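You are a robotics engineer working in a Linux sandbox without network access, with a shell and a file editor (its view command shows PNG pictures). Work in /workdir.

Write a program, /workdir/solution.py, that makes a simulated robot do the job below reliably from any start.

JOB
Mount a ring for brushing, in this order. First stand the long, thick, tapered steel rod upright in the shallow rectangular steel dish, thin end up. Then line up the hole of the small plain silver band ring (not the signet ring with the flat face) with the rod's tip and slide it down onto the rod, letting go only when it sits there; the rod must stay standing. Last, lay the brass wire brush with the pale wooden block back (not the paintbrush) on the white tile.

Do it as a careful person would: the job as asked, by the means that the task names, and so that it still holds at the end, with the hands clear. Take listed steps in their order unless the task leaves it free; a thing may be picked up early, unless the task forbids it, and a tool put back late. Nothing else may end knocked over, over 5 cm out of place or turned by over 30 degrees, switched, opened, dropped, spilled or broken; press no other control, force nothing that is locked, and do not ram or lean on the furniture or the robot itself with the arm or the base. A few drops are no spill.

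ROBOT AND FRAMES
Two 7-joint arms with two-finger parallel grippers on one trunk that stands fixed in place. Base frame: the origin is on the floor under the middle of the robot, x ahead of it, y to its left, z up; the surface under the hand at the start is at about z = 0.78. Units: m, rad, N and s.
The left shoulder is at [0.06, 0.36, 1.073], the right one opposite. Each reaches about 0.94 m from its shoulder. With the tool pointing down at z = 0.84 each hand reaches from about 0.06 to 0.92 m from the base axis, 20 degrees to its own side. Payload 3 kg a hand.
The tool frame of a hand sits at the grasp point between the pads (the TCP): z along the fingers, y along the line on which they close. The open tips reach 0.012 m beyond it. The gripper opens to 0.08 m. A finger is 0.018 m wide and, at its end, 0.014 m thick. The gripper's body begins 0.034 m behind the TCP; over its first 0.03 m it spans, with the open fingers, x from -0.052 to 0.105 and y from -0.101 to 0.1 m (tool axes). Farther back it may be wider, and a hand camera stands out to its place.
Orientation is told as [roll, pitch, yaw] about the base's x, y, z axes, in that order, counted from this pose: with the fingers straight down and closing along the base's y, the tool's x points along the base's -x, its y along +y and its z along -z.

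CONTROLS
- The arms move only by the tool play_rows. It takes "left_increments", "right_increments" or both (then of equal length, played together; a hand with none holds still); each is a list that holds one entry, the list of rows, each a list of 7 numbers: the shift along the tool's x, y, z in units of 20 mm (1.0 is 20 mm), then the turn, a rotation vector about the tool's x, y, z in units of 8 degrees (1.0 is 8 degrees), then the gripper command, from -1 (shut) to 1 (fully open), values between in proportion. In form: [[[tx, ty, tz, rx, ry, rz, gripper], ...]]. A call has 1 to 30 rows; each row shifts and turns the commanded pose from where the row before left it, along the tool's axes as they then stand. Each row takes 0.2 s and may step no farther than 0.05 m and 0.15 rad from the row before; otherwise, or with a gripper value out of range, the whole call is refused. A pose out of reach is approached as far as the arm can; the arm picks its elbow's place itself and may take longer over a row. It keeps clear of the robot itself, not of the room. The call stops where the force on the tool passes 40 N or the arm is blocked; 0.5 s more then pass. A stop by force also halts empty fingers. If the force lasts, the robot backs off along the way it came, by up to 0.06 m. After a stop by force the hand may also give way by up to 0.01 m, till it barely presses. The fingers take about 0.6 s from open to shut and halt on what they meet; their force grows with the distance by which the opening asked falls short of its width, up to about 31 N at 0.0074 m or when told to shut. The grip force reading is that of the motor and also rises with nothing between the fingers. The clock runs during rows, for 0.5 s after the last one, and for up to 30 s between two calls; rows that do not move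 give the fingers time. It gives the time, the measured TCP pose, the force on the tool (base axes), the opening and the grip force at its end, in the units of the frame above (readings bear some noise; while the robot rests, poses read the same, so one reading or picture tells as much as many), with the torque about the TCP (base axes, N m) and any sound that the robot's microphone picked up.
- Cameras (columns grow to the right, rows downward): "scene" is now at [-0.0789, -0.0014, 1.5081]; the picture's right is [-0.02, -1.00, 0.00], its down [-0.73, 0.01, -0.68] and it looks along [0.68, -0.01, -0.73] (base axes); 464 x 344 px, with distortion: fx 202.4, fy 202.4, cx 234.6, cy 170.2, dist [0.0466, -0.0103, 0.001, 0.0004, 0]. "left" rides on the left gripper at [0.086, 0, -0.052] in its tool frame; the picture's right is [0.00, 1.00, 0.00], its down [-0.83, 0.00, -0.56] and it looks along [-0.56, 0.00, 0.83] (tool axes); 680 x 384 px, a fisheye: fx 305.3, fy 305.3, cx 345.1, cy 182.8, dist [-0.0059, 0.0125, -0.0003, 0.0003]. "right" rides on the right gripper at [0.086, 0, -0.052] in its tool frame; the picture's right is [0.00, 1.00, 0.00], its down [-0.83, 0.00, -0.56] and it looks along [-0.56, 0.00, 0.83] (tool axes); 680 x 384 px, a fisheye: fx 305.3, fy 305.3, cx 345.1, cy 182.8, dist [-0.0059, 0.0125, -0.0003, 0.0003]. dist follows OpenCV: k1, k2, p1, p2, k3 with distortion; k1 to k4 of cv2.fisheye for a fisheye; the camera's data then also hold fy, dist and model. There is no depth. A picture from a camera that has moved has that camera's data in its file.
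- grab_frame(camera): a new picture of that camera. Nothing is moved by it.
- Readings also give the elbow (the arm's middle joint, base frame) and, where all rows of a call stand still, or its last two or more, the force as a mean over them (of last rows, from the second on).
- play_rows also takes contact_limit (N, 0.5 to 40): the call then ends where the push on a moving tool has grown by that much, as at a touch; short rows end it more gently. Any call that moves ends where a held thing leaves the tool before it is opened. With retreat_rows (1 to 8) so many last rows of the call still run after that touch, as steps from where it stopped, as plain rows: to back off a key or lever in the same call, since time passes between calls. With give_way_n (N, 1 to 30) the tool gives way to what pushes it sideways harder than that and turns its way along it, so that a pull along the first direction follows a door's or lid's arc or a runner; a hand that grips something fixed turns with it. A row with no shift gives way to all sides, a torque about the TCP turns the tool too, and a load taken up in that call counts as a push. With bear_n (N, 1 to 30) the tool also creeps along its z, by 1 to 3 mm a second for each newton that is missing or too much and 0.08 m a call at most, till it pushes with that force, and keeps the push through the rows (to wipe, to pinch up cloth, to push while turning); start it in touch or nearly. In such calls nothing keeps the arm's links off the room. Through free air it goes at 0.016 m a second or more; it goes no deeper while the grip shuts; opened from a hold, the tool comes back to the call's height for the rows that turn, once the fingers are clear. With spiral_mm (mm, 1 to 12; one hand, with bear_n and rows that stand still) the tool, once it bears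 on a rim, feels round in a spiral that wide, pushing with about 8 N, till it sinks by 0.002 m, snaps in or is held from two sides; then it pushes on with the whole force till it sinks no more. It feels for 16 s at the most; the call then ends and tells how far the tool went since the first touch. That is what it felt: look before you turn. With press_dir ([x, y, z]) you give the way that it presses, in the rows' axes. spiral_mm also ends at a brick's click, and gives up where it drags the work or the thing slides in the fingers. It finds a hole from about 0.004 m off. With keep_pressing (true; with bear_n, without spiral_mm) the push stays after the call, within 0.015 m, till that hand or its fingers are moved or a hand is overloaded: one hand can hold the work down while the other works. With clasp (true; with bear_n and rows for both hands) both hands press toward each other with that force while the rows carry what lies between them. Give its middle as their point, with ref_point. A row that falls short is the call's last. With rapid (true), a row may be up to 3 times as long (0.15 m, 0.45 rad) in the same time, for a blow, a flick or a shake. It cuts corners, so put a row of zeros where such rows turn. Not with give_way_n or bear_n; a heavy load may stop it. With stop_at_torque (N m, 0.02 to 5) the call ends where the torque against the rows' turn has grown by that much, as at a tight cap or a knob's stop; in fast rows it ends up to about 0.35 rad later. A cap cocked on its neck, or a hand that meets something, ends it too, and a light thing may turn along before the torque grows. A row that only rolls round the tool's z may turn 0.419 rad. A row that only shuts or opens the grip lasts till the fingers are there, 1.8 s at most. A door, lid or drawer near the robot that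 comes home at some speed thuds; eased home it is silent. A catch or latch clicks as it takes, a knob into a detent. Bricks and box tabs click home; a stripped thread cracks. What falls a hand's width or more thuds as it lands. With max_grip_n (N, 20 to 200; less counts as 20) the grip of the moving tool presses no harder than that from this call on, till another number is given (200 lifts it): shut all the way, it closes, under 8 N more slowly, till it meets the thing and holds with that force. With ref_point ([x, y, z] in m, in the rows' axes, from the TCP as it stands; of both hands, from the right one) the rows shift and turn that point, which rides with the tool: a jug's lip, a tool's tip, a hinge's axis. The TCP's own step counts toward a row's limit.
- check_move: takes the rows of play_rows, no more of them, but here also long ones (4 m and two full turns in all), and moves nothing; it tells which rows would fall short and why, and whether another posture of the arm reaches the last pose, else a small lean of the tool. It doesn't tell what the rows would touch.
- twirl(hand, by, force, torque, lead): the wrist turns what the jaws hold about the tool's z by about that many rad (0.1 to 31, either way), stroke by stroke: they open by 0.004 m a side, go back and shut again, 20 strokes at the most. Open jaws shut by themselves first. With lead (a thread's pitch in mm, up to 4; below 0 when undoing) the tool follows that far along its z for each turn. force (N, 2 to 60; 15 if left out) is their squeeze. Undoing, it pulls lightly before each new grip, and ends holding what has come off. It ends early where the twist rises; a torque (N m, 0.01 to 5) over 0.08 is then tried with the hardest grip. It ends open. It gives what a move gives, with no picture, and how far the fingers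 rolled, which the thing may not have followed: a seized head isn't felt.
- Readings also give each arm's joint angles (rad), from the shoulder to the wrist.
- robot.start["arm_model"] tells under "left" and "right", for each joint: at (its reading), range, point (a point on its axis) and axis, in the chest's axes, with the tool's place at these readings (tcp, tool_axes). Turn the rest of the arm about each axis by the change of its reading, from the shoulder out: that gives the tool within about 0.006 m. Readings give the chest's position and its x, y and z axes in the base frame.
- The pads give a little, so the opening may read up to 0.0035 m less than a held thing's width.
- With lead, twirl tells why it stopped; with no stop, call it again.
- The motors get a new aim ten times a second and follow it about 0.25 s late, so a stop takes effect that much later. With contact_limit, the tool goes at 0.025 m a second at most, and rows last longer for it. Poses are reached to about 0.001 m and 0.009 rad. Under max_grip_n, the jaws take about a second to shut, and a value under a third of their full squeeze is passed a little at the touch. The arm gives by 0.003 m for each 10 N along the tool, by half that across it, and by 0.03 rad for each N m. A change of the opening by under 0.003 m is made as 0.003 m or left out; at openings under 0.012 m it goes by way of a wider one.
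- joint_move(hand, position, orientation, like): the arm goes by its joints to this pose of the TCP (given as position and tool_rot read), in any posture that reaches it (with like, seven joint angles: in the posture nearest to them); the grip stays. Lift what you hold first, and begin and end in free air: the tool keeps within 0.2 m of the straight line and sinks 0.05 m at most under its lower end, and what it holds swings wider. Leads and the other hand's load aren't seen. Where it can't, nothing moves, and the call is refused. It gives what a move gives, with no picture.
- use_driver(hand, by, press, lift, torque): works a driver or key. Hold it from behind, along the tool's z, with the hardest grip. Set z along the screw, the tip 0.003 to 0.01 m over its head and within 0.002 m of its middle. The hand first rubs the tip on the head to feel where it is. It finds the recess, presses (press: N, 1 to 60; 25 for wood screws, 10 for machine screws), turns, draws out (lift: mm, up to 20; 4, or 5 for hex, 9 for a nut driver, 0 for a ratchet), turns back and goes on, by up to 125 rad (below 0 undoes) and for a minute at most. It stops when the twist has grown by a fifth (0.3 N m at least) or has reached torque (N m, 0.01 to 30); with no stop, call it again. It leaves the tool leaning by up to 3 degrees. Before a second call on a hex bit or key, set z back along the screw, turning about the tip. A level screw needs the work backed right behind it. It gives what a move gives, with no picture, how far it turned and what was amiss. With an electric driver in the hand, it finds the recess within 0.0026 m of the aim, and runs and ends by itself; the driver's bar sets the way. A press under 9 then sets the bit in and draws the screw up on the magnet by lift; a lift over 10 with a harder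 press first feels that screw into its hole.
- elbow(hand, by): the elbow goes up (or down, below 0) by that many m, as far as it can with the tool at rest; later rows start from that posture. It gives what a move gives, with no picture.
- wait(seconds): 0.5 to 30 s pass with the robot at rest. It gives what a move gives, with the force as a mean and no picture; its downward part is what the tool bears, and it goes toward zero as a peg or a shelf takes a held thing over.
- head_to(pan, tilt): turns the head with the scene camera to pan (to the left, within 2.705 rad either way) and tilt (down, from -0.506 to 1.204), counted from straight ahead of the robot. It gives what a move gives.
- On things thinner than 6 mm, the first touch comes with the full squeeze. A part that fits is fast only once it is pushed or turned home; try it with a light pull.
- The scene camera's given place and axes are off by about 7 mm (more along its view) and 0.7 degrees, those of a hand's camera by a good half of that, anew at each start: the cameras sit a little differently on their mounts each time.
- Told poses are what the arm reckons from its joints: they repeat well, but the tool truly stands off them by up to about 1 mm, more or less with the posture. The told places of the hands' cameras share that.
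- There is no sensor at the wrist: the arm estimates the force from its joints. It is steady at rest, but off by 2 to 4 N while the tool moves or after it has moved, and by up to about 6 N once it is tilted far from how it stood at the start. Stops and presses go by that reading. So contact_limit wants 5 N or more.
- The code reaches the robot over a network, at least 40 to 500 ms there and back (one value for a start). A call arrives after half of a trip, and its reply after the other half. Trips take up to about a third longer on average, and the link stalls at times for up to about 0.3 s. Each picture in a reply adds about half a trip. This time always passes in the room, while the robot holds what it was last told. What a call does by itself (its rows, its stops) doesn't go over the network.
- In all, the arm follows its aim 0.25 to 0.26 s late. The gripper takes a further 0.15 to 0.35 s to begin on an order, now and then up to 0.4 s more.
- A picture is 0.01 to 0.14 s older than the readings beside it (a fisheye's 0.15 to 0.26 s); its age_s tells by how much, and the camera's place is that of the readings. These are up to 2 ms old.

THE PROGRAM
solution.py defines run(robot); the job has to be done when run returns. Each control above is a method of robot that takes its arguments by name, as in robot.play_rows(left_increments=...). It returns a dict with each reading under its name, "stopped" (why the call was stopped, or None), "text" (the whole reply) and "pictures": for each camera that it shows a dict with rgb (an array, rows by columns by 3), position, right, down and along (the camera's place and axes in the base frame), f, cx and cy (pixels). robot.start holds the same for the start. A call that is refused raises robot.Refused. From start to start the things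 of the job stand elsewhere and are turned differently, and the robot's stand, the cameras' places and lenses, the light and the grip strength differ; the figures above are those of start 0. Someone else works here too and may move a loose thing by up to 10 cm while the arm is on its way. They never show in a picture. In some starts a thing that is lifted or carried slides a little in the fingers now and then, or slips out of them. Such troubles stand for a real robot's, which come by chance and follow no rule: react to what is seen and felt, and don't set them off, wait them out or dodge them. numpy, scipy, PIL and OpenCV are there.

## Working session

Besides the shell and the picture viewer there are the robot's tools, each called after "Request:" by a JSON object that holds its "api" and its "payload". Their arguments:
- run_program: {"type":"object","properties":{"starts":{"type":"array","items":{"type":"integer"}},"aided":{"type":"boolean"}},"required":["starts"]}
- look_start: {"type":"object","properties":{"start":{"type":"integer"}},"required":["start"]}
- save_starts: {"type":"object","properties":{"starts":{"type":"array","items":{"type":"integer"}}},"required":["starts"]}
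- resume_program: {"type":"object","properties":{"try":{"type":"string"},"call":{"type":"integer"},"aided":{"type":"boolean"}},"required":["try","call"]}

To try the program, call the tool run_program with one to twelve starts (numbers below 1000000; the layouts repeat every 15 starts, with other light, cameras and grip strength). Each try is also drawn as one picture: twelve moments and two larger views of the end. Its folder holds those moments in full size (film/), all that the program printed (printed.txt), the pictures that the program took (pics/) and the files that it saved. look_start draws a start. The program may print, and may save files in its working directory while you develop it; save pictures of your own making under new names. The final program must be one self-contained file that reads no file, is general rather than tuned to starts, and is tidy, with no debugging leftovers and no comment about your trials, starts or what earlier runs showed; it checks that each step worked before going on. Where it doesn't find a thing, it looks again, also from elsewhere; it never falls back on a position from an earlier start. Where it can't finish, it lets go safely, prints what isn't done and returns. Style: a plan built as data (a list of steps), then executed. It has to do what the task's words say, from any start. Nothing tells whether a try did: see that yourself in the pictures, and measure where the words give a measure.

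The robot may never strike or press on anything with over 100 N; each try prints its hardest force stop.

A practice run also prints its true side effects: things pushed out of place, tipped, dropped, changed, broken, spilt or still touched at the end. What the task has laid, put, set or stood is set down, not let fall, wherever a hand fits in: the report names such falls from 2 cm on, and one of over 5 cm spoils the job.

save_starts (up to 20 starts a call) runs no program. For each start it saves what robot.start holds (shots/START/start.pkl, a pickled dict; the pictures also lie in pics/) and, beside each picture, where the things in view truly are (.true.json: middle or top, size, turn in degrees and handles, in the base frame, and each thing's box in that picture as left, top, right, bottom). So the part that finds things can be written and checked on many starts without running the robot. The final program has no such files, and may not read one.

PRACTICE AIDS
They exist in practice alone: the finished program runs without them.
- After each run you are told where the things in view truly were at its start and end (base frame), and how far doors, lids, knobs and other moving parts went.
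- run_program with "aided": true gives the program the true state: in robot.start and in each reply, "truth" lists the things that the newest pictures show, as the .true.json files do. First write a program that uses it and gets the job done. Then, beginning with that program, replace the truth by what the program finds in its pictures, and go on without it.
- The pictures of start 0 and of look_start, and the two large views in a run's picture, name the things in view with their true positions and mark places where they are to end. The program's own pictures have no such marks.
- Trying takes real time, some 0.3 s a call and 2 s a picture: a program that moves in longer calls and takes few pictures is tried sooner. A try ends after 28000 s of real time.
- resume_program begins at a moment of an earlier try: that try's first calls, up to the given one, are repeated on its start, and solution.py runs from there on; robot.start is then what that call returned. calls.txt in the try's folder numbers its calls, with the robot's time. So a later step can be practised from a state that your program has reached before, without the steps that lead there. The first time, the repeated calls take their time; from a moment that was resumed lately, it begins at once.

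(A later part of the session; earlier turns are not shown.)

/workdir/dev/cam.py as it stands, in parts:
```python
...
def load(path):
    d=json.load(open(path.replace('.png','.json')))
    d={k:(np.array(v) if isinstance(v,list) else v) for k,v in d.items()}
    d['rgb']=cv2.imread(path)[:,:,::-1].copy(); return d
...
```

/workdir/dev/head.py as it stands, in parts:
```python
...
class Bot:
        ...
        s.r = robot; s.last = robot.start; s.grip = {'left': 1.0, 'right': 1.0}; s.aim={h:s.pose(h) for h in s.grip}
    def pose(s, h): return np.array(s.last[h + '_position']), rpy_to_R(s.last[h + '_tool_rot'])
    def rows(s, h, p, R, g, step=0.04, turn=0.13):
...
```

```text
truly, at the end (base frame, m): ring mandrel middle [0.679, 0.034, 0.789], turned 152.0 degrees; done dish top [0.658, -0.37, 0.784], turned 51.0 degrees; plain band ring middle [0.213, 0.094, 0.786], turned 2.0 degrees; brass wire brush middle [0.241, -0.224, 0.798], turned -165.0 degrees; white tile top [0.295, 0.143, 0.786], turned -94.0 degrees; bath lid middle [0.469, -0.79, 0.908], turned to -0.0 degrees (shut 0.0, open 105.0); steel bench block middle [0.365, -0.53, 0.79], turned -82.0 degrees; scale tare button middle [0.439, -0.615, 0.799], slid to -0.0 (shut 0.0, open 0.002); ultrasonic bath middle [0.47, -0.79, 0.842], turned -90.0 degrees; bath switch middle [0.41, -0.84, 0.816], turned to 13.0 degrees (shut 13.0, open -13.0); bench polisher plug middle [0.62, 0.637, 0.885], turned 0.0 degrees; bench polisher middle [0.52, 0.42, 0.859], turned -90.0 degrees; scale middle [0.525, -0.56, 0.789], turned -90.0 degrees; soldering brick middle [0.281, -0.364, 0.798], turned -90.0 degrees; rouge bar middle [0.37, 0.37, 0.791], turned -75.0 degrees; round-nose pliers middle [0.47, -0.423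, 0.784], turned 6.0 degrees
truly, parts that move: polishing mop turns from 0 (shut) to 360 (open) degrees: -0 at the start, -0 to -0 on the way, -0 at the end; round-nose pliers handle turns from 0 (shut) to 28 (open) degrees: 0 at the start, 0 to 0 on the way, 0 at the end; polisher switch turns from 13 (shut) to -13 (open) degrees: 13 at the start, 13 to 13 on the way, 13 at the end; flat-nose pliers handle turns from 0 (shut) to 28 (open) degrees: 0 at the start, 0 to 0 on the way, 0 at the end; tweezers arm turns from 0 (shut) to 4 (open) degrees: 0 at the start, 0 to 0 on the way, 0 at the end; catch drawer slides from 0 (shut) to 270 (open) mm: 0 at the start, 0 to 0 on the way, 0 at the end; scale tare button slides from 0 (shut) to 2 (open) mm: -0 at the start, -0 to -0 on the way, -0 at the end; bath lid turns from 0 (shut) to 105 (open) degrees: -0 at the start, -0 to -0 on the way, -0 at the end

start 20: the program ran to its end; ended at 82 s after 57 calls; force stops 0; side effects: none; picture: runs/012_start20/film.png
truly, at the start (base frame, m): ring mandrel middle [0.653, 0.073, 0.79], turned -128.0 degrees; done dish top [0.612, -0.316, 0.784], turned -68.0 degrees; plain band ring middle [0.478, 0.174, 0.786], turned -2.0 degrees; brass wire brush middle [0.241, -0.223, 0.798], turned -165.0 degrees; white tile top [0.295, 0.143, 0.786], turned -94.0 degrees; polishing mop middle [0.52, 0.283, 0.888], turned to -0.0 degrees (shut 0.0, open 360.0); fine emery stick middle [0.454, 0.2, 0.783], turned -89.0 degrees; coarse emery stick middle [0.428, 0.2, 0.783], turned -93.0 degrees; round needle file middle [0.467, -0.246, 0.783], turned -89.0 degrees; pink plastic bowl middle [0.505, -0.015, 0.8], turned -90.0 degrees; square needle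 file middle [0.489, -0.254, 0.783], turned -92.0 degrees; bench polisher middle [0.52, 0.42, 0.859], turned -90.0 degrees; flat needle file middle [0.445, -0.238, 0.783], turned -86.0 degrees; borax cake middle [0.505, -0.015, 0.794], turned -90.0 degrees; flat-nose pliers middle [0.35, -0.228, 0.784], turned 9.0 degrees; flat-nose pliers handle middle [0.35, -0.217, 0.783], turned to 0.0 degrees (shut 0.0, open 28.0)
truly, at the end (base frame, m): ring mandrel middle [0.653, 0.073, 0.79], turned -128.0 degrees; done dish top [0.612, -0.316, 0.784], turned -68.0 degrees; plain band ring middle [0.478, 0.174, 0.786], turned -2.0 degrees; brass wire brush middle [0.241, -0.223, 0.798], turned -165.0 degrees; white tile top [0.295, 0.143, 0.786], turned -94.0 degrees; bath lid middle [0.469, -0.79, 0.908], turned to -0.0 degrees (shut 0.0, open 105.0); steel bench block middle [0.365, -0.53, 0.79], turned -82.0 degrees; scale tare button middle [0.439, -0.615, 0.799], slid to -0.0 (shut 0.0, open 0.002); ultrasonic bath middle [0.47, -0.79, 0.842], turned -90.0 degrees; bath switch middle [0.41, -0.84, 0.816], turned to 13.0 degrees (shut 13.0, open -13.0); bench polisher plug middle [0.62, 0.638, 0.885], turned 0.0 degrees; bench polisher middle [0.52, 0.42, 0.859], turned -90.0 degrees; scale middle [0.525, -0.56, 0.789], turned -90.0 degrees; soldering brick middle [0.281, -0.364, 0.798], turned -90.0 degrees; rouge bar middle [0.37, 0.37, 0.791], turned -75.0 degrees; round-nose pliers middle [0.471, -0.423, 0.784], turned 6.0 degrees
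truly, parts that move: polishing mop turns from 0 (shut) to 360 (open) degrees: -0 at the start, -0 to -0 on the way, -0 at the end; flat-nose pliers handle turns from 0 (shut) to 28 (open) degrees: 0 at the start, 0 to 0 on the way, 0 at the end; round-nose pliers handle turns from 0 (shut) to 28 (open) degrees: 0 at the start, 0 to 0 on the way, 0 at the end; tweezers arm turns from 0 (shut) to 4 (open) degrees: 0 at the start, 0 to 0 on the way, 0 at the end; scale tare button slides from 0 (shut) to 2 (open) mm: -0 at the start, -0 to -0 on the way, -0 at the end; bath lid turns from 0 (shut) to 105 (open) degrees: -0 at the start, -0 to -0 on the way, -0 at the end; bath switch turns from 13 (shut) to -13 (open) degrees: 13 at the start, 13 to 13 on the way, 13 at the end; polisher switch turns from 13 (shut) to -13 (open) degrees: 13 at the start, 13 to 13 on the way, 13 at the end

start 21: the program ran to its end; ended at 83 s after 57 calls; force stops 0; side effects: none; picture: runs/012_start21/film.png
truly, at the start (base frame, m): ring mandrel middle [0.658, -0.148, 0.79], turned 92.0 degrees; done dish top [0.564, -0.315, 0.784], turned -80.0 degrees; plain band ring middle [0.489, 0.103, 0.786], turned 151.0 degrees; brass wire brush middle [0.41, -0.305, 0.798], turned 96.0 degrees; white tile top [0.295, 0.143, 0.786], turned -94.0 degrees; steel dish middle [0.564, -0.315, 0.789], turned -80.0 degrees; square needle file middle [0.489, -0.254, 0.783], turned -92.0 degrees; polishing mop middle [0.52, 0.283, 0.888], turned to -0.0 degrees (shut 0.0, open 360.0); round needle file middle [0.467, -0.246, 0.783], turned -89.0 degrees; flat needle file middle [0.445, -0.238, 0.783], turned -86.0 degrees; round-nose pliers handle middle [0.464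, -0.411, 0.783], turned to 0.0 degrees (shut 0.0, open 28.0); round-nose pliers middle [0.471, -0.423, 0.784], turned 6.0 degrees; flat-nose pliers middle [0.35, -0.228, 0.784], turned 9.0 degrees; flat-nose pliers handle middle [0.35, -0.217, 0.783], turned to 0.0 degrees (shut 0.0, open 28.0); tweezers arm middle [0.296, -0.251, 0.784], turned to 0.0 degrees (shut 0.0, open 4.0); steel tweezers middle [0.304, -0.247, 0.784], turned -1.0 degrees
truly, at the end (base frame, m): ring mandrel middle [0.658, -0.148, 0.79], turned 92.0 degrees; done dish top [0.564, -0.315, 0.784], turned -80.0 degrees; plain band ring middle [0.489, 0.103, 0.786], turned 151.0 degrees; brass wire brush middle [0.41, -0.305, 0.798], turned 96.0 degrees; white tile top [0.295, 0.143, 0.786], turned -94.0 degrees; bath lid middle [0.469, -0.79, 0.908], turned to -0.0 degrees (shut 0.0, open 105.0); steel bench block middle [0.365, -0.53, 0.79], turned -82.0 degrees; scale tare button middle [0.439, -0.615, 0.799], slid to -0.0 (shut 0.0, open 0.002); ultrasonic bath middle [0.47, -0.79, 0.842], turned -90.0 degrees; bath switch middle [0.41, -0.84, 0.816], turned to 13.0 degrees (shut 13.0, open -13.0); bench polisher plug middle [0.62, 0.638, 0.885], turned 0.0 degrees; bench polisher middle [0.52, 0.42, 0.859], turned -90.0 degrees; scale middle [0.525, -0.56, 0.789], turned -90.0 degrees; soldering brick middle [0.281, -0.364, 0.798], turned -90.0 degrees; rouge bar middle [0.37, 0.37, 0.791], turned -75.0 degrees; round-nose pliers middle [0.471, -0.423, 0.784], turned 6.0 degrees
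truly, parts that move: polishing mop turns from 0 (shut) to 360 (open) degrees: -0 at the start, -0 to -0 on the way, -0 at the end; round-nose pliers handle turns from 0 (shut) to 28 (open) degrees: 0 at the start, 0 to 0 on the way, 0 at the end; flat-nose pliers handle turns from 0 (shut) to 28 (open) degrees: 0 at the start, 0 to 0 on the way, 0 at the end; tweezers arm turns from 0 (shut) to 4 (open) degrees: 0 at the start, 0 to 0 on the way, 0 at the end; scale tare button slides from 0 (shut) to 2 (open) mm: -0 at the start, -0 to -0 on the way, -0 at the end; bath lid turns from 0 (shut) to 105 (open) degrees: -0 at the start, -0 to -0 on the way, -0 at the end; polisher switch turns from 13 (shut) to -13 (open) degrees: 13 at the start, 13 to 13 on the way, 13 at the end; bath switch turns from 13 (shut) to -13 (open) degrees: 13 at the start, 13 to 13 on the way, 13 at the end

start 22: the program ran to its end; ended at 85 s after 57 calls; force stops 0; side effects: none; picture: runs/012_start22/film.png
truly, at the start (base frame, m): ring mandrel middle [0.632, 0.008, 0.789], turned 117.0 degrees; done dish top [0.612, -0.192, 0.784], turned 117.0 degrees; plain band ring middle [0.39, -0.132, 0.786], turned 55.0 degrees; brass wire brush middle [0.241, -0.223, 0.798], turned -165.0 degrees; white tile top [0.295, 0.143, 0.786], turned -94.0 degrees; polishing mop middle [0.52, 0.283, 0.888], turned to -0.0 degrees (shut 0.0, open 360.0); round-nose pliers handle middle [0.464, -0.411, 0.783], turned to 0.0 degrees (shut 0.0, open 28.0); square needle file middle [0.489, -0.254, 0.783], turned -92.0 degrees; round-nose pliers middle [0.471, -0.423, 0.784], turned 6.0 degrees; round needle file middle [0.467, -0.246, 0.783], turned -89.0 degrees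; flat needle file middle [0.445, -0.238, 0.783], turned -86.0 degrees; steel dish middle [0.612, -0.192, 0.789], turned 117.0 degrees; flat-nose pliers middle [0.35, -0.228, 0.784], turned 9.0 degrees; flat-nose pliers handle middle [0.35, -0.217, 0.783], turned to 0.0 degrees (shut 0.0, open 28.0); fine emery stick middle [0.454, 0.2, 0.783], turned -89.0 degrees; soldering brick middle [0.281, -0.364, 0.798], turned -90.0 degrees
truly, at the end (base frame, m): ring mandrel middle [0.632, 0.008, 0.789], turned 117.0 degrees; done dish top [0.612, -0.192, 0.784], turned 117.0 degrees; plain band ring middle [0.39, -0.132, 0.786], turned 55.0 degrees; brass wire brush middle [0.241, -0.223, 0.798], turned -165.0 degrees; white tile top [0.295, 0.143, 0.786], turned -94.0 degrees; bath lid middle [0.469, -0.79, 0.908], turned to -0.0 degrees (shut 0.0, open 105.0); steel bench block middle [0.365, -0.53, 0.79], turned -82.0 degrees; scale tare button middle [0.439, -0.615, 0.799], slid to -0.0 (shut 0.0, open 0.002); ultrasonic bath middle [0.47, -0.79, 0.842], turned -90.0 degrees; bath switch middle [0.41, -0.84, 0.816], turned to 13.0 degrees (shut 13.0, open -13.0); bench polisher plug middle [0.62, 0.638, 0.885], turned 0.0 degrees; bench polisher middle [0.52, 0.42, 0.859], turned -90.0 degrees; scale middle [0.525, -0.56, 0.789], turned -90.0 degrees; soldering brick middle [0.281, -0.364, 0.798], turned -90.0 degrees; rouge bar middle [0.37, 0.37, 0.791], turned -75.0 degrees; round-nose pliers middle [0.471, -0.423, 0.784], turned 6.0 degrees
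truly, parts that move: polishing mop turns from 0 (shut) to 360 (open) degrees: -0 at the start, -0 to -0 on the way, -0 at the end; round-nose pliers handle turns from 0 (shut) to 28 (open) degrees: 0 at the start, 0 to 0 on the way, 0 at the end; flat-nose pliers handle turns from 0 (shut) to 28 (open) degrees: 0 at the start, 0 to 0 on the way, 0 at the end; tweezers arm turns from 0 (shut) to 4 (open) degrees: 0 at the start, 0 to 0 on the way, 0 at the end; scale tare button slides from 0 (shut) to 2 (open) mm: -0 at the start, -0 to -0 on the way, -0 at the end; bath lid turns from 0 (shut) to 105 (open) degrees: -0 at the start, -0 to -0 on the way, -0 at the end; polisher switch turns from 13 (shut) to -13 (open) degrees: 13 at the start, 13 to 13 on the way, 13 at the end; bath switch turns from 13 (shut) to -13 (open) degrees: 13 at the start, 13 to 13 on the way, 13 at the end

start 23: the program ran to its end; ended at 86 s after 57 calls; force stops 0; side effects: none; picture: runs/012_start23/film.png
truly, at the start (base frame, m): ring mandrel middle [0.66, -0.092, 0.789], turned 121.0 degrees; done dish top [0.654, -0.308, 0.784], turned -139.0 degrees; plain band ring middle [0.229, 0.219, 0.786], turned 80.0 degrees; brass wire brush middle [0.251, -0.221, 0.798], turned -175.0 degrees; white tile top [0.295, 0.143, 0.786], turned -94.0 degrees; polishing mop middle [0.52, 0.283, 0.888], turned to -0.0 degrees (shut 0.0, open 360.0); fine emery stick middle [0.454, 0.199, 0.783], turned -89.0 degrees; coarse emery stick middle [0.428, 0.199, 0.783], turned -93.0 degrees; steel dish middle [0.654, -0.308, 0.789], turned -139.0 degrees; pink plastic bowl middle [0.505, -0.015, 0.8], turned -90.0 degrees; borax cake middle [0.505, -0.015, 0.794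], turned -90.0 degrees; round-nose pliers handle middle [0.464, -0.411, 0.783], turned to 0.0 degrees (shut 0.0, open 28.0); round-nose pliers middle [0.47, -0.423, 0.784], turned 6.0 degrees; bench polisher middle [0.52, 0.42, 0.859], turned -90.0 degrees; square needle file middle [0.489, -0.254, 0.783], turned -92.0 degrees; white tile offcut middle [0.301, 0.144, 0.783], turned -90.0 degrees
truly, at the end (base frame, m): ring mandrel middle [0.66, -0.092, 0.789], turned 121.0 degrees; done dish top [0.654, -0.308, 0.784], turned -139.0 degrees; plain band ring middle [0.229, 0.219, 0.786], turned 80.0 degrees; brass wire brush middle [0.251, -0.221, 0.798], turned -175.0 degrees; white tile top [0.295, 0.143, 0.786], turned -94.0 degrees; bath lid middle [0.469, -0.79, 0.908], turned to -0.0 degrees (shut 0.0, open 105.0); steel bench block middle [0.365, -0.53, 0.79], turned -82.0 degrees; scale tare button middle [0.439, -0.615, 0.799], slid to -0.0 (shut 0.0, open 0.002); ultrasonic bath middle [0.47, -0.79, 0.842], turned -90.0 degrees; bath switch middle [0.41, -0.84, 0.816], turned to 13.0 degrees (shut 13.0, open -13.0); bench polisher plug middle [0.62, 0.637, 0.885], turned 0.0 degrees; bench polisher middle [0.52, 0.42, 0.859], turned -90.0 degrees; scale middle [0.525, -0.56, 0.789], turned -90.0 degrees; soldering brick middle [0.281, -0.364, 0.798], turned -90.0 degrees; rouge bar middle [0.37, 0.37, 0.791], turned -75.0 degrees; round-nose pliers middle [0.47, -0.423, 0.784], turned 6.0 degrees
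truly, parts that move: polishing mop turns from 0 (shut) to 360 (open) degrees: -0 at the start, -0 to -0 on the way, -0 at the end; round-nose pliers handle turns from 0 (shut) to 28 (open) degrees: 0 at the start, 0 to 0 on the way, 0 at the end; flat-nose pliers handle turns from 0 (shut) to 28 (open) degrees: 0 at the start, 0 to 0 on the way, 0 at the end; scale tare button slides from 0 (shut) to 2 (open) mm: -0 at the start, -0 to -0 on the way, -0 at the end; tweezers arm turns from 0 (shut) to 4 (open) degrees: 0 at the start, 0 to 0 on the way, 0 at the end; bath lid turns from 0 (shut) to 105 (open) degrees: -0 at the start, -0 to -0 on the way, -0 at the end; polisher switch turns from 13 (shut) to -13 (open) degrees: 13 at the start, 13 to 13 on the way, 13 at the end; bath switch turns from 13 (shut) to -13 (open) degrees: 13 at the start, 13 to 13 on the way, 13 at the end

start 24: the program ran to its end; ended at 89 s after 57 calls; force stops 0; side effects: none; picture: runs/012_start24/film.png
truly, at the start (base frame, m): ring mandrel middle [0.643, 0.049, 0.79], turned -68.0 degrees; done dish top [0.644, -0.283, 0.784], turned -107.0 degrees; plain band ring middle [0.365, -0.159, 0.786], turned 129.0 degrees; brass wire brush middle [0.241, -0.223, 0.798], turned -165.0 degrees; white tile top [0.295, 0.143, 0.786], turned -94.0 degrees; polishing mop middle [0.52, 0.283, 0.888], turned to -0.0 degrees (shut 0.0, open 360.0); fine emery stick middle [0.454, 0.2, 0.783], turned -89.0 degrees; round needle file middle [0.467, -0.246, 0.783], turned -89.0 degrees; square needle file middle [0.489, -0.254, 0.783], turned -92.0 degrees; flat needle file middle [0.445, -0.238, 0.783], turned -86.0 degrees; pink plastic bowl middle [0.505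, -0.015, 0.8], turned -90.0 degrees; borax cake middle [0.505, -0.015, 0.794], turned -90.0 degrees; coarse emery stick middle [0.428, 0.2, 0.783], turned -93.0 degrees; flat-nose pliers middle [0.35, -0.228, 0.784], turned 9.0 degrees; flat-nose pliers handle middle [0.35, -0.217, 0.783], turned to 0.0 degrees (shut 0.0, open 28.0); steel tweezers middle [0.304, -0.247, 0.784], turned -1.0 degrees
truly, at the end (base frame, m): ring mandrel middle [0.643, 0.049, 0.79], turned -68.0 degrees; done dish top [0.644, -0.283, 0.784], turned -107.0 degrees; plain band ring middle [0.365, -0.159, 0.786], turned 129.0 degrees; brass wire brush middle [0.241, -0.223, 0.798], turned -165.0 degrees; white tile top [0.295, 0.143, 0.786], turned -94.0 degrees; bath lid middle [0.469, -0.79, 0.908], turned to -0.0 degrees (shut 0.0, open 105.0); steel bench block middle [0.365, -0.53, 0.79], turned -82.0 degrees; scale tare button middle [0.439, -0.615, 0.799], slid to -0.0 (shut 0.0, open 0.002); ultrasonic bath middle [0.47, -0.79, 0.842], turned -90.0 degrees; bench polisher plug middle [0.62, 0.638, 0.885], turned 0.0 degrees; bath switch middle [0.41, -0.84, 0.816], turned to 13.0 degrees (shut 13.0, open -13.0); bench polisher middle [0.52, 0.42, 0.859], turned -90.0 degrees; scale middle [0.525, -0.56, 0.789], turned -90.0 degrees; soldering brick middle [0.281, -0.364, 0.798], turned -90.0 degrees; rouge bar middle [0.37, 0.37, 0.791], turned -75.0 degrees; round-nose pliers middle [0.471, -0.423, 0.784], turned 6.0 degrees
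truly, parts that move: polishing mop turns from 0 (shut) to 360 (open) degrees: -0 at the start, -0 to -0 on the way, -0 at the end; flat-nose pliers handle turns from 0 (shut) to 28 (open) degrees: 0 at the start, 0 to 0 on the way, 0 at the end; tweezers arm turns from 0 (shut) to 4 (open) degrees: 0 at the start, 0 to 0 on the way, 0 at the end; round-nose pliers handle turns from 0 (shut) to 28 (open) degrees: 0 at the start, 0 to 0 on the way, 0 at the end; scale tare button slides from 0 (shut) to 2 (open) mm: -0 at the start, -0 to -0 on the way, -0 at the end; bath lid turns from 0 (shut) to 105 (open) degrees: -0 at the start, -0 to -0 on the way, -0 at the end; polisher switch turns from 13 (shut) to -13 (open) degrees: 13 at the start, 13 to 13 on the way, 13 at the end; bath switch turns from 13 (shut) to -13 (open) degrees: 13 at the start, 13 to 13 on the way, 13 at the end

start 25: the program ran to its end; ended at 95 s after 57 calls; force stops 0; side effects: none; picture: runs/012_start25/film.png
truly, at the start (base frame, m): ring mandrel middle [0.685, 0.092, 0.789], turned 169.0 degrees; done dish top [0.598, -0.236, 0.784], turned 68.0 degrees; plain band ring middle [0.495, 0.088, 0.786], turned 44.0 degrees; brass wire brush middle [0.397, -0.303, 0.798], turned -89.0 degrees; white tile top [0.295, 0.143, 0.786], turned -94.0 degrees; polishing mop middle [0.52, 0.283, 0.888], turned to -0.0 degrees (shut 0.0, open 360.0); bench polisher middle [0.52, 0.42, 0.859], turned -90.0 degrees; polisher switch middle [0.456, 0.385, 0.809], turned to 13.0 degrees (shut 13.0, open -13.0); steel dish middle [0.598, -0.236, 0.789], turned 68.0 degrees; fine emery stick middle [0.454, 0.199, 0.783], turned -89.0 degrees; coarse emery stick middle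 [0.428, 0.199, 0.783], turned -93.0 degrees; square needle file middle [0.489, -0.254, 0.783], turned -92.0 degrees; rouge bar middle [0.37, 0.37, 0.791], turned -75.0 degrees; round needle file middle [0.467, -0.246, 0.783], turned -89.0 degrees; round-nose pliers handle middle [0.464, -0.411, 0.783], turned to 0.0 degrees (shut 0.0, open 28.0); round-nose pliers middle [0.47, -0.423, 0.784], turned 6.0 degrees
truly, at the end (base frame, m): ring mandrel middle [0.685, 0.092, 0.789], turned 169.0 degrees; done dish top [0.598, -0.236, 0.784], turned 68.0 degrees; plain band ring middle [0.495, 0.088, 0.786], turned 44.0 degrees; brass wire brush middle [0.397, -0.303, 0.798], turned -89.0 degrees; white tile top [0.295, 0.143, 0.786], turned -94.0 degrees; bath lid middle [0.469, -0.79, 0.908], turned to -0.0 degrees (shut 0.0, open 105.0); steel bench block middle [0.365, -0.53, 0.79], turned -82.0 degrees; scale tare button middle [0.439, -0.615, 0.799], slid to -0.0 (shut 0.0, open 0.002); ultrasonic bath middle [0.47, -0.79, 0.842], turned -90.0 degrees; bath switch middle [0.41, -0.84, 0.816], turned to 13.0 degrees (shut 13.0, open -13.0); bench polisher plug middle [0.62, 0.637, 0.885], turned 0.0 degrees; bench polisher middle [0.52, 0.42, 0.859], turned -90.0 degrees; scale middle [0.525, -0.56, 0.789], turned -90.0 degrees; soldering brick middle [0.281, -0.364, 0.798], turned -90.0 degrees; polisher switch middle [0.456, 0.385, 0.809], turned to 13.0 degrees (shut 13.0, open -13.0); rouge bar middle [0.37, 0.37, 0.791], turned -75.0 degrees
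truly, parts that move: polishing mop turns from 0 (shut) to 360 (open) degrees: -0 at the start, -0 to -0 on the way, -0 at the end; polisher switch turns from 13 (shut) to -13 (open) degrees: 13 at the start, 13 to 13 on the way, 13 at the end; round-nose pliers handle turns from 0 (shut) to 28 (open) degrees: 0 at the start, 0 to 0 on the way, 0 at the end; flat-nose pliers handle turns from 0 (shut) to 28 (open) degrees: 0 at the start, 0 to 0 on the way, 0 at the end; scale tare button slides from 0 (shut) to 2 (open) mm: -0 at the start, -0 to -0 on the way, -0 at the end; tweezers arm turns from 0 (shut) to 4 (open) degrees: 0 at the start, 0 to 0 on the way, 0 at the end; bath lid turns from 0 (shut) to 105 (open) degrees: -0 at the start, -0 to -0 on the way, -0 at the end; bath switch turns from 13 (shut) to -13 (open) degrees: 13 at the start, 13 to 13 on the way, 13 at the end

start 26: the program ran to its end; ended at 76 s after 57 calls; force stops 0; side effects: none; picture: runs/012_start26/film.png
truly, at the start (base frame, m): ring mandrel middle [0.651, 0.054, 0.789], turned -105.0 degrees; done dish top [0.622, -0.173, 0.784], turned 77.0 degrees; plain band ring middle [0.328, 0.233, 0.786], turned 129.0 degrees; brass wire brush middle [0.389, -0.353, 0.798], turned -48.0 degrees; white tile top [0.295, 0.143, 0.786], turned -94.0 degrees; polishing mop middle [0.52, 0.283, 0.888], turned to -0.0 degrees (shut 0.0, open 360.0); bench polisher middle [0.52, 0.42, 0.859], turned -90.0 degrees; polisher switch middle [0.456, 0.385, 0.809], turned to 13.0 degrees (shut 13.0, open -13.0); fine emery stick middle [0.454, 0.199, 0.783], turned -89.0 degrees; coarse emery stick middle [0.428, 0.199, 0.783], turned -93.0 degrees; steel dish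 middle [0.622, -0.173, 0.789], turned 77.0 degrees; rouge bar middle [0.37, 0.37, 0.791], turned -75.0 degrees; square needle file middle [0.489, -0.254, 0.783], turned -92.0 degrees; round needle file middle [0.467, -0.246, 0.783], turned -89.0 degrees; flat needle file middle [0.445, -0.238, 0.783], turned -86.0 degrees; pink plastic bowl middle [0.505, -0.015, 0.8], turned -90.0 degrees
truly, at the end (base frame, m): ring mandrel middle [0.651, 0.054, 0.789], turned -105.0 degrees; done dish top [0.622, -0.173, 0.784], turned 77.0 degrees; plain band ring middle [0.328, 0.233, 0.786], turned 129.0 degrees; brass wire brush middle [0.389, -0.353, 0.798], turned -48.0 degrees; white tile top [0.295, 0.143, 0.786], turned -94.0 degrees; bath lid middle [0.469, -0.79, 0.908], turned to -0.0 degrees (shut 0.0, open 105.0); steel bench block middle [0.365, -0.53, 0.79], turned -82.0 degrees; scale tare button middle [0.439, -0.615, 0.799], slid to -0.0 (shut 0.0, open 0.002); ultrasonic bath middle [0.47, -0.79, 0.842], turned -90.0 degrees; bath switch middle [0.41, -0.84, 0.816], turned to 13.0 degrees (shut 13.0, open -13.0); bench polisher plug middle [0.62, 0.637, 0.885], turned 0.0 degrees; bench polisher middle [0.52, 0.42, 0.859], turned -90.0 degrees; scale middle [0.525, -0.56, 0.789], turned -90.0 degrees; soldering brick middle [0.281, -0.364, 0.798], turned -90.0 degrees; rouge bar middle [0.37, 0.37, 0.791], turned -75.0 degrees; round-nose pliers middle [0.47, -0.423, 0.784], turned 6.0 degrees
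truly, parts that move: polishing mop turns from 0 (shut) to 360 (open) degrees: -0 at the start, -0 to -0 on the way, -0 at the end; polisher switch turns from 13 (shut) to -13 (open) degrees: 13 at the start, 13 to 13 on the way, 13 at the end; round-nose pliers handle turns from 0 (shut) to 28 (open) degrees: 0 at the start, 0 to 0 on the way, 0 at the end; flat-nose pliers handle turns from 0 (shut) to 28 (open) degrees: 0 at the start, 0 to 0 on the way, 0 at the end; scale tare button slides from 0 (shut) to 2 (open) mm: -0 at the start, -0 to -0 on the way, -0 at the end; tweezers arm turns from 0 (shut) to 4 (open) degrees: 0 at the start, 0 to 0 on the way, 0 at the end; bath lid turns from 0 (shut) to 105 (open) degrees: -0 at the start, -0 to -0 on the way, -0 at the end; bath switch turns from 13 (shut) to -13 (open) degrees: 13 at the start, 13 to 13 on the way, 13 at the end

start 29: the program ran to its end; ended at 74 s after 57 calls; force stops 0; side effects: none; picture: runs/012_start29/film.png
truly, at the start (base frame, m): ring mandrel middle [0.662, -0.149, 0.789], turned 93.0 degrees; done dish top [0.559, -0.266, 0.784], turned -95.0 degrees; brass wire brush middle [0.241, -0.224, 0.798], turned -165.0 degrees; white tile top [0.295, 0.143, 0.786], turned -94.0 degrees; polishing mop middle [0.52, 0.283, 0.888], turned to -0.0 degrees (shut 0.0, open 360.0); round needle file middle [0.467, -0.246, 0.783], turned -89.0 degrees; square needle file middle [0.489, -0.254, 0.783], turned -92.0 degrees; flat needle file middle [0.445, -0.238, 0.783], turned -86.0 degrees; fine emery stick middle [0.454, 0.199, 0.783], turned -89.0 degrees; steel dish middle [0.559, -0.266, 0.789], turned -95.0 degrees; coarse emery stick middle [0.428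, 0.199, 0.783], turned -93.0 degrees; flat-nose pliers middle [0.35, -0.228, 0.784], turned 9.0 degrees; flat-nose pliers handle middle [0.35, -0.217, 0.783], turned to 0.0 degrees (shut 0.0, open 28.0); bench polisher middle [0.52, 0.42, 0.859], turned -90.0 degrees; pink plastic bowl middle [0.505, -0.015, 0.8], turned -90.0 degrees; borax cake middle [0.505, -0.015, 0.794], turned -90.0 degrees
truly, at the end (base frame, m): ring mandrel middle [0.662, -0.149, 0.789], turned 93.0 degrees; done dish top [0.559, -0.266, 0.784], turned -95.0 degrees; plain band ring middle [0.258, 0.273, 0.786], turned 149.0 degrees; brass wire brush middle [0.241, -0.224, 0.798], turned -165.0 degrees; white tile top [0.295, 0.143, 0.786], turned -94.0 degrees; bath lid middle [0.469, -0.79, 0.908], turned to -0.0 degrees (shut 0.0, open 105.0); steel bench block middle [0.365, -0.53, 0.79], turned -82.0 degrees; scale tare button middle [0.439, -0.615, 0.799], slid to -0.0 (shut 0.0, open 0.002); ultrasonic bath middle [0.47, -0.79, 0.842], turned -90.0 degrees; bath switch middle [0.41, -0.84, 0.816], turned to 13.0 degrees (shut 13.0, open -13.0); bench polisher plug middle [0.62, 0.637, 0.885], turned 0.0 degrees; bench polisher middle [0.52, 0.42, 0.859], turned -90.0 degrees; scale middle [0.525, -0.56, 0.789], turned -90.0 degrees; soldering brick middle [0.281, -0.364, 0.798], turned -90.0 degrees; rouge bar middle [0.37, 0.37, 0.791], turned -75.0 degrees; round-nose pliers middle [0.47, -0.423, 0.784], turned 6.0 degrees
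truly, parts that move: polishing mop turns from 0 (shut) to 360 (open) degrees: -0 at the start, -0 to -0 on the way, -0 at the end; flat-nose pliers handle turns from 0 (shut) to 28 (open) degrees: 0 at the start, 0 to 0 on the way, 0 at the end; tweezers arm turns from 0 (shut) to 4 (open) degrees: 0 at the start, 0 to 0 on the way, 0 at the end; round-nose pliers handle turns from 0 (shut) to 28 (open) degrees: 0 at the start, 0 to 0 on the way, 0 at the end; scale tare button slides from 0 (shut) to 2 (open) mm: -0 at the start, -0 to -0 on the way, -0 at the end; polisher switch turns from 13 (shut) to -13 (open) degrees: 13 at the start, 13 to 13 on the way, 13 at the end; bath lid turns from 0 (shut) to 105 (open) degrees: -0 at the start, -0 to -0 on the way, -0 at the end; bath switch turns from 13 (shut) to -13 (open) degrees: 13 at the start, 13 to 13 on the way, 13 at the end
```

```bash
mkdir -p /workdir/src; cd /workdir; cat > src/a_head.py <<'E'
"""Mount a ring for brushing: stand the rod in the dish, slide the band ring onto it, lay the brush on the tile."""
from dataclasses import dataclass

import cv2
import numpy as np
from scipy import ndimage
from scipy.optimize import least_squares, minimize
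from scipy.spatial.transform import Rotation

TABLE = 0.78
WORK_AREA = (0.16, 0.88, -0.60, 0.52)
UP = np.array([0.0, 0.0, 1.0])
TOOL_DOWN = np.diag([-1.0, 1.0, -1.0])
CAMERA_IN_TOOL = np.array([0.086, 0.0, -0.052])

ROD_LENGTH, ROD_BALANCE = 0.220, 0.1055
ROD_PROFILE = ([0.0, 0.0599, 0.0601, ROD_LENGTH], [0.009, 0.009, 0.0115, 0.0055])
DISH_SIZE, DISH_RIM, DISH_FLOOR = (0.110, 0.080), 0.018, 0.004
RING_RADIUS, RING_BORE, RING_HEIGHT, RING_SEAT = 0.008, 0.00665, 0.012, 0.025
BRUSH_SIZE = (0.080, 0.025, 0.036)
TILE_HEIGHT = 0.006


class Setback(Exception):
    """A step did not work out; it may be tried again."""


# ---------------------------------------------------------------- geometry

def unit(v):
    return v / np.linalg.norm(v, axis=-1, keepdims=True)


def heading(angle):
    return np.array([np.cos(angle), np.sin(angle), 0.0])


def bearing(v):
    return np.arctan2(v[1], v[0])


def turn(vector):
    return Rotation.from_rotvec(vector).as_matrix()


def frame(z, x):
    """Axes with the given z, and with x as near to the given one as can be."""
    z = unit(z)
    x = unit(x - z * (x @ z))
    return np.column_stack([x, np.cross(z, x), z])


def leaning(azimuth, tilt):
    """Tool axes for fingers that lean from straight down toward the azimuth, which is the camera's side."""
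    return frame(np.sin(tilt) * heading(azimuth) - np.cos(tilt) * UP, np.cos(tilt) * heading(azimuth) + np.sin(tilt) * UP)


def box_points(x, y, z, spacing):
    """Points over the surface of a box given by its three ranges."""
    ticks = [np.linspace(a, b, max(2, int(np.ceil(abs(b - a) / spacing)) + 1)) for a, b in (x, y, z)]
    grid = np.stack(np.meshgrid(*ticks, indexing="ij"), -1)
    shell = np.ones(grid.shape[:3], bool)
    shell[1:-1, 1:-1, 1:-1] = False
    return grid[shell]


def finger_boxes(opening):
    """The fingers and their carriers as boxes in the tool frame."""
    half = opening / 2
    return [((-0.009, 0.009), (side * (half + a), side * (half + b)), z) for side in (-1, 1)
            for a, b, z in ((0.0, 0.014, (-0.006, 0.012)), (0.003, 0.021, (-0.02, -0.006)), (0.0, 0.027, (-0.034, -0.02)))]


PALM_BOX = ((-0.024, 0.024), (-0.101, 0.101), (-0.09, -0.034))
E
cat > src/b_view.py <<'E'


# ---------------------------------------------------------------- pictures

class Grid:
    """Square cells over a part of the table; the first index runs along x."""

    def __init__(self, area, cell):
        self.cell = cell
        self.x = np.arange(area[0], area[1], cell)
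        self.y = np.arange(area[2], area[3], cell)
        self.shape = (len(self.x), len(self.y))

    def points(self, z):
        return np.stack(np.broadcast_arrays(self.x[:, None], self.y[None], z), -1)

    def point(self, index, z):
        return np.array([self.x[0] + index[0] * self.cell, self.y[0] + index[1] * self.cell, z])

    def index(self, points):
        return (points[..., 0] - self.x[0]) / self.cell, (points[..., 1] - self.y[0]) / self.cell


def around(point, reach):
    return point[0] - reach, point[0] + reach, point[1] - reach, point[1] + reach


class View:
    """A picture from a hand camera. The mount holds that camera's shift and turn from its told place."""

    def __init__(self, picture, mount, tool, opening):
        self.picture, self.mount, self.tool = picture, mount, tool
        self.colour = np.log(np.asarray(picture["rgb"], np.float32) + 12)
        self.grey = self.colour.mean(2)
        self.place()
        rows, columns = np.indices(self.grey.shape)
        clear = (np.hypot(columns - picture["cx"], rows - picture["cy"]) < picture["f"] * 1.05).astype(np.uint8)
        for box in finger_boxes(opening) + [((-0.024, 0.024), (y - 0.02, y + 0.02), (-0.05, -0.034)) for y in np.arange(-0.08, 0.09, 0.02)]:
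            hull = cv2.convexHull(self.project(tool[0] + box_points(*box, 0.01) @ tool[1].T).astype(np.int32))
            cv2.fillConvexPoly(clear, hull, 0)
        self.clear = cv2.erode(clear, np.ones((3, 3), np.uint8)).astype(np.float32)
        self.well_clear = cv2.erode(clear, np.ones((25, 25), np.uint8), borderValue=1).astype(np.float32)

    def place(self):
        told = np.array([self.picture[k] for k in ("right", "down", "along")], float).T
        self.position = self.picture["position"] + told @ self.mount[:3]
        self.axes = Rotation.from_matrix(told).as_matrix() @ turn(self.mount[3:])

    def project(self, points):
        local = (points - self.position) @ self.axes
        off_axis = np.hypot(local[..., 0], local[..., 1]) + 1e-12
        angle = np.arctan2(off_axis, local[..., 2])
        scale = angle * np.polyval([*self.picture["dist"][3::-1], 1], np.minimum(angle, 1.4) ** 2) / off_axis
        return local[..., :2] * scale[..., None] * (self.picture["f"], self.picture["fy"]) + (self.picture["cx"], self.picture["cy"])

    def rays(self, pixels):
        flat = (pixels - (self.picture["cx"], self.picture["cy"])) / (self.picture["f"], self.picture["fy"])
        radius = angle = np.linalg.norm(flat, axis=-1, keepdims=True) + 1e-12
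        for _ in range(5):
            angle = radius / np.polyval([*self.picture["dist"][3::-1], 1], angle ** 2)
        return np.concatenate([flat / radius * np.sin(angle), np.cos(angle)], -1) @ self.axes.T

    def on_level(self, pixels, z):
        rays = self.rays(pixels)
        return self.position + rays * (z - self.position[2]) / rays[..., 2:]

    def sample(self, points, *layers):
        """The layers' values where a two-dimensional array of points shows."""
        pixels = self.project(points).astype(np.float32)
        return [cv2.remap(layer, pixels, None, cv2.INTER_LINEAR) for layer in layers]

    def top_view(self, grid, z, slant=1.0):
        """The picture drawn onto the level z, and a weight that falls off with the slant of the sight."""
        points = grid.points(z)
        colour, clear = self.sample(points, self.colour, self.well_clear)
        steepness = np.linalg.norm(points[..., :2] - self.position[:2], axis=-1) / (self.position[2] - z)
        seen = cv2.erode((clear > 0.99).astype(np.uint8), np.ones((5, 5), np.uint8))
        return colour, (seen * np.exp(-(steepness / slant) ** 2)).astype(np.float32)


def blur(image, sigma):
    return cv2.GaussianBlur(image, (0, 0), sigma)


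def calibrate(views):
    """Finds the cameras' mounts from patches of the table top that show in several views."""
    grid, half = Grid(WORK_AREA, 0.0015), 14
    mounts = list({id(v.mount): v.mount for v in views}.values())

    def set_mounts(values):
        for mount, value in zip(mounts, values.reshape(-1, 6)):
            mount[:] = value
        for view in views:
            view.place()

    for reach, tolerance in ((12, 0.0015), (4, 0.0005), (3, 0.0003)):
        maps = []
        for view in views:
            colour, weight = view.top_view(grid, TABLE)
            grey = colour.mean(2)
            maps.append((np.tanh((blur(grey, 0.8) - blur(grey, 4)) / 0.05), ndimage.minimum_filter(weight, 2 * (half + reach), mode="constant")))
        matches = []
        for i in range(half + reach, grid.shape[0] - half - reach, 16):
            for j in range(half + reach, grid.shape[1] - half - reach, 16):
                seen = sorted((k for k, m in enumerate(maps) if m[1][i, j] > 0.2), key=lambda k: -maps[k][1][i, j])[:6]
                for a, b in [(a, b) for a in seen[:2] for b in seen if seen.index(b) > seen.index(a)]:
                    patch = maps[a][0][i - half:i + half + 1, j - half:j + half + 1]
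                    r = half + reach
                    fit = cv2.matchTemplate(maps[b][0][i - r:i + r + 1, j - r:j + r + 1], patch, cv2.TM_CCOEFF_NORMED)
                    u, v = np.unravel_index(fit.argmax(), fit.shape)
                    if fit[u, v] < 0.55 or not (0 < u < 2 * reach and 0 < v < 2 * reach):
                        continue
                    c = fit[u - 1:u + 2, v - 1:v + 2].astype(float)
                    cross = (c[0, 2] + c[2, 0] - c[0, 0] - c[2, 2]) / 4
                    sharpness = np.array([[2 * c[1, 1] - c[0, 1] - c[2, 1], cross], [cross, 2 * c[1, 1] - c[1, 0] - c[1, 2]]])
                    if np.linalg.eigvalsh(sharpness)[0] < 0.01:
                        continue
                    shift = np.linalg.solve(sharpness, [(c[2, 1] - c[0, 1]) / 2, (c[1, 2] - c[1, 0]) / 2]) + (u - reach, v - reach)
                    matches.append(((a, b), (views[a].project(grid.point((i, j), TABLE)), views[b].project(grid.point(shift + (i, j), TABLE))),
                                    np.linalg.cholesky(sharpness / 0.2)))
        if len(matches) < 30:
            return False
        which, pixels, weights = (np.array(column) for column in zip(*matches))

        def misfit(values):
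            set_mounts(values)
            spots = np.zeros(which.shape + (3,))
            for k, view in enumerate(views):
                spots[which == k] = view.on_level(pixels[which == k], TABLE)
            gaps = np.einsum("ni,nij->nj", (spots[:, 0] - spots[:, 1])[:, :2], weights)
            size = np.linalg.norm(gaps, axis=1, keepdims=True) / tolerance + 1e-9
            prior = values.reshape(-1, 6) / ([0.005] * 3 + [0.01] * 3)
            return np.append(gaps / tolerance / np.sqrt(1 + size ** 2), prior)

        set_mounts(least_squares(misfit, np.concatenate(mounts), x_scale=0.003).x)
        print(len(matches), np.round(np.array(mounts)*([1000]*3+[57.3]*3),2).tolist())
    return True
E
cat > dev/lib.py <<'E'
import glob,pickle,json,sys,time,numpy as np,cv2
_src=''.join(open(f).read() for f in sorted(glob.glob('/workdir/src/*.py')))
open('/tmp/prog.py','w').write(_src); sys.path.insert(0,'/tmp')
import prog; from prog import *
SURV={int(f.split('start')[1].split('/')[0]):f for f in glob.glob('/workdir/runs/01[12]_start*/survey.pkl')}
def survey(s,cal=True):
    pics,tr=pickle.load(open(SURV[s],'rb'))
    m={'left':np.zeros(6),'right':np.zeros(6)}
    if cal:
        try: m=pickle.load(open(f'/tmp/cal{s}.pkl','rb'))
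        except FileNotFoundError:
            calibrate([View(p,m[c],t,0.08) for c,p,t in pics]); pickle.dump(m,open(f'/tmp/cal{s}.pkl','wb'))
    return [View(p,m[c],t,0.08) for c,p,t in pics],tr,m
def rgb8(col): return np.clip(np.exp(col)-12,0,255).astype(np.uint8)[:,:,::-1].copy()
def tile_(ims,cols):
    H=max(a.shape[0] for a in ims); W=max(a.shape[1] for a in ims)
    ims=[cv2.copyMakeBorder(a if a.ndim==3 else cv2.cvtColor(a,8),0,H-a.shape[0]+2,0,W-a.shape[1]+2,0) for a in ims]
    while len(ims)%cols: ims.append(np.zeros_like(ims[0]))
    return np.vstack([np.hstack(ims[i:i+cols]) for i in range(0,len(ims),cols)])
E
cat > /tmp/t.py <<'E'
import sys; sys.path.insert(0,'/workdir/dev')
from lib import *
for s in (15,16,17,18):
    V,tr,m=survey(s,False); t=time.time(); calibrate(V); print(s,time.time()-t)
    if s==16:
        a=rgb8(V[5].colour); a[V[5].clear==0,2]=200; a[V[5].well_clear==0,0]=160
        g=Grid(WORK_AREA,0.001); S=0;W=0
        for v in V:
            c,w=v.top_view(g,TABLE,0.6); S=S+c*w[...,None]; W=W+w
        cv2.imwrite('/tmp/m.png',np.vstack([rgb8(S/(W[...,None]+1e-9))[::-1,::-1],cv2.copyMakeBorder(a,0,0,0,g.shape[1]-680,0)]))
E
python3 /tmp/t.py
```

```text
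3948 [[3.53, -1.58, -3.1, 0.15, 0.0, 0.42], [0.13, -0.73, 3.98, 0.8, -0.05, 0.09]]
4335 [[3.52, -1.5, -3.1, 0.15, 0.01, 0.41], [0.14, -0.67, 3.98, 0.8, -0.04, 0.06]]
4174 [[3.52, -1.38, -3.14, 0.17, 0.01, 0.4], [0.15, -0.64, 4.02, 0.8, -0.04, 0.05]]
15 14.915360450744629
4256 [[-0.98, -0.85, 6.85, -0.33, 0.18, -0.12], [3.26, 1.25, -1.79, -0.09, 0.08, -0.23]]
4413 [[-1.06, -1.02, 6.7, -0.35, 0.2, -0.12], [3.32, 0.97, -1.81, -0.14, 0.08, -0.25]]
4252 [[-0.87, -1.1, 6.64, -0.37, 0.18, -0.14], [3.31, 0.85, -1.76, -0.15, 0.07, -0.25]]
16 14.11840295791626
4117 [[-3.17, 3.79, -0.91, -0.25, -0.47, 0.01], [0.8, 0.19, -4.55, -0.32, -0.02, -0.1]]
4425 [[-3.16, 3.55, -1.04, -0.28, -0.47, 0.01], [0.9, 0.02, -4.65, -0.35, -0.03, -0.1]]
4223 [[-3.16, 3.53, -1.07, -0.29, -0.47, 0.01], [0.96, -0.03, -4.64, -0.36, -0.04, -0.1]]
17 13.532371520996094
3903 [[-2.07, 0.67, -3.14, 0.37, -0.61, 0.33], [1.43, -2.68, 7.42, -0.03, 0.02, 0.22]]
4093 [[-2.07, 0.84, -3.47, 0.39, -0.6, 0.32], [1.5, -2.64, 7.4, -0.03, 0.01, 0.21]]
3866 [[-2.16, 0.76, -3.64, 0.38, -0.59, 0.3], [1.57, -2.69, 7.37, -0.03, 0.01, 0.2]]
18 15.590625286102295
```

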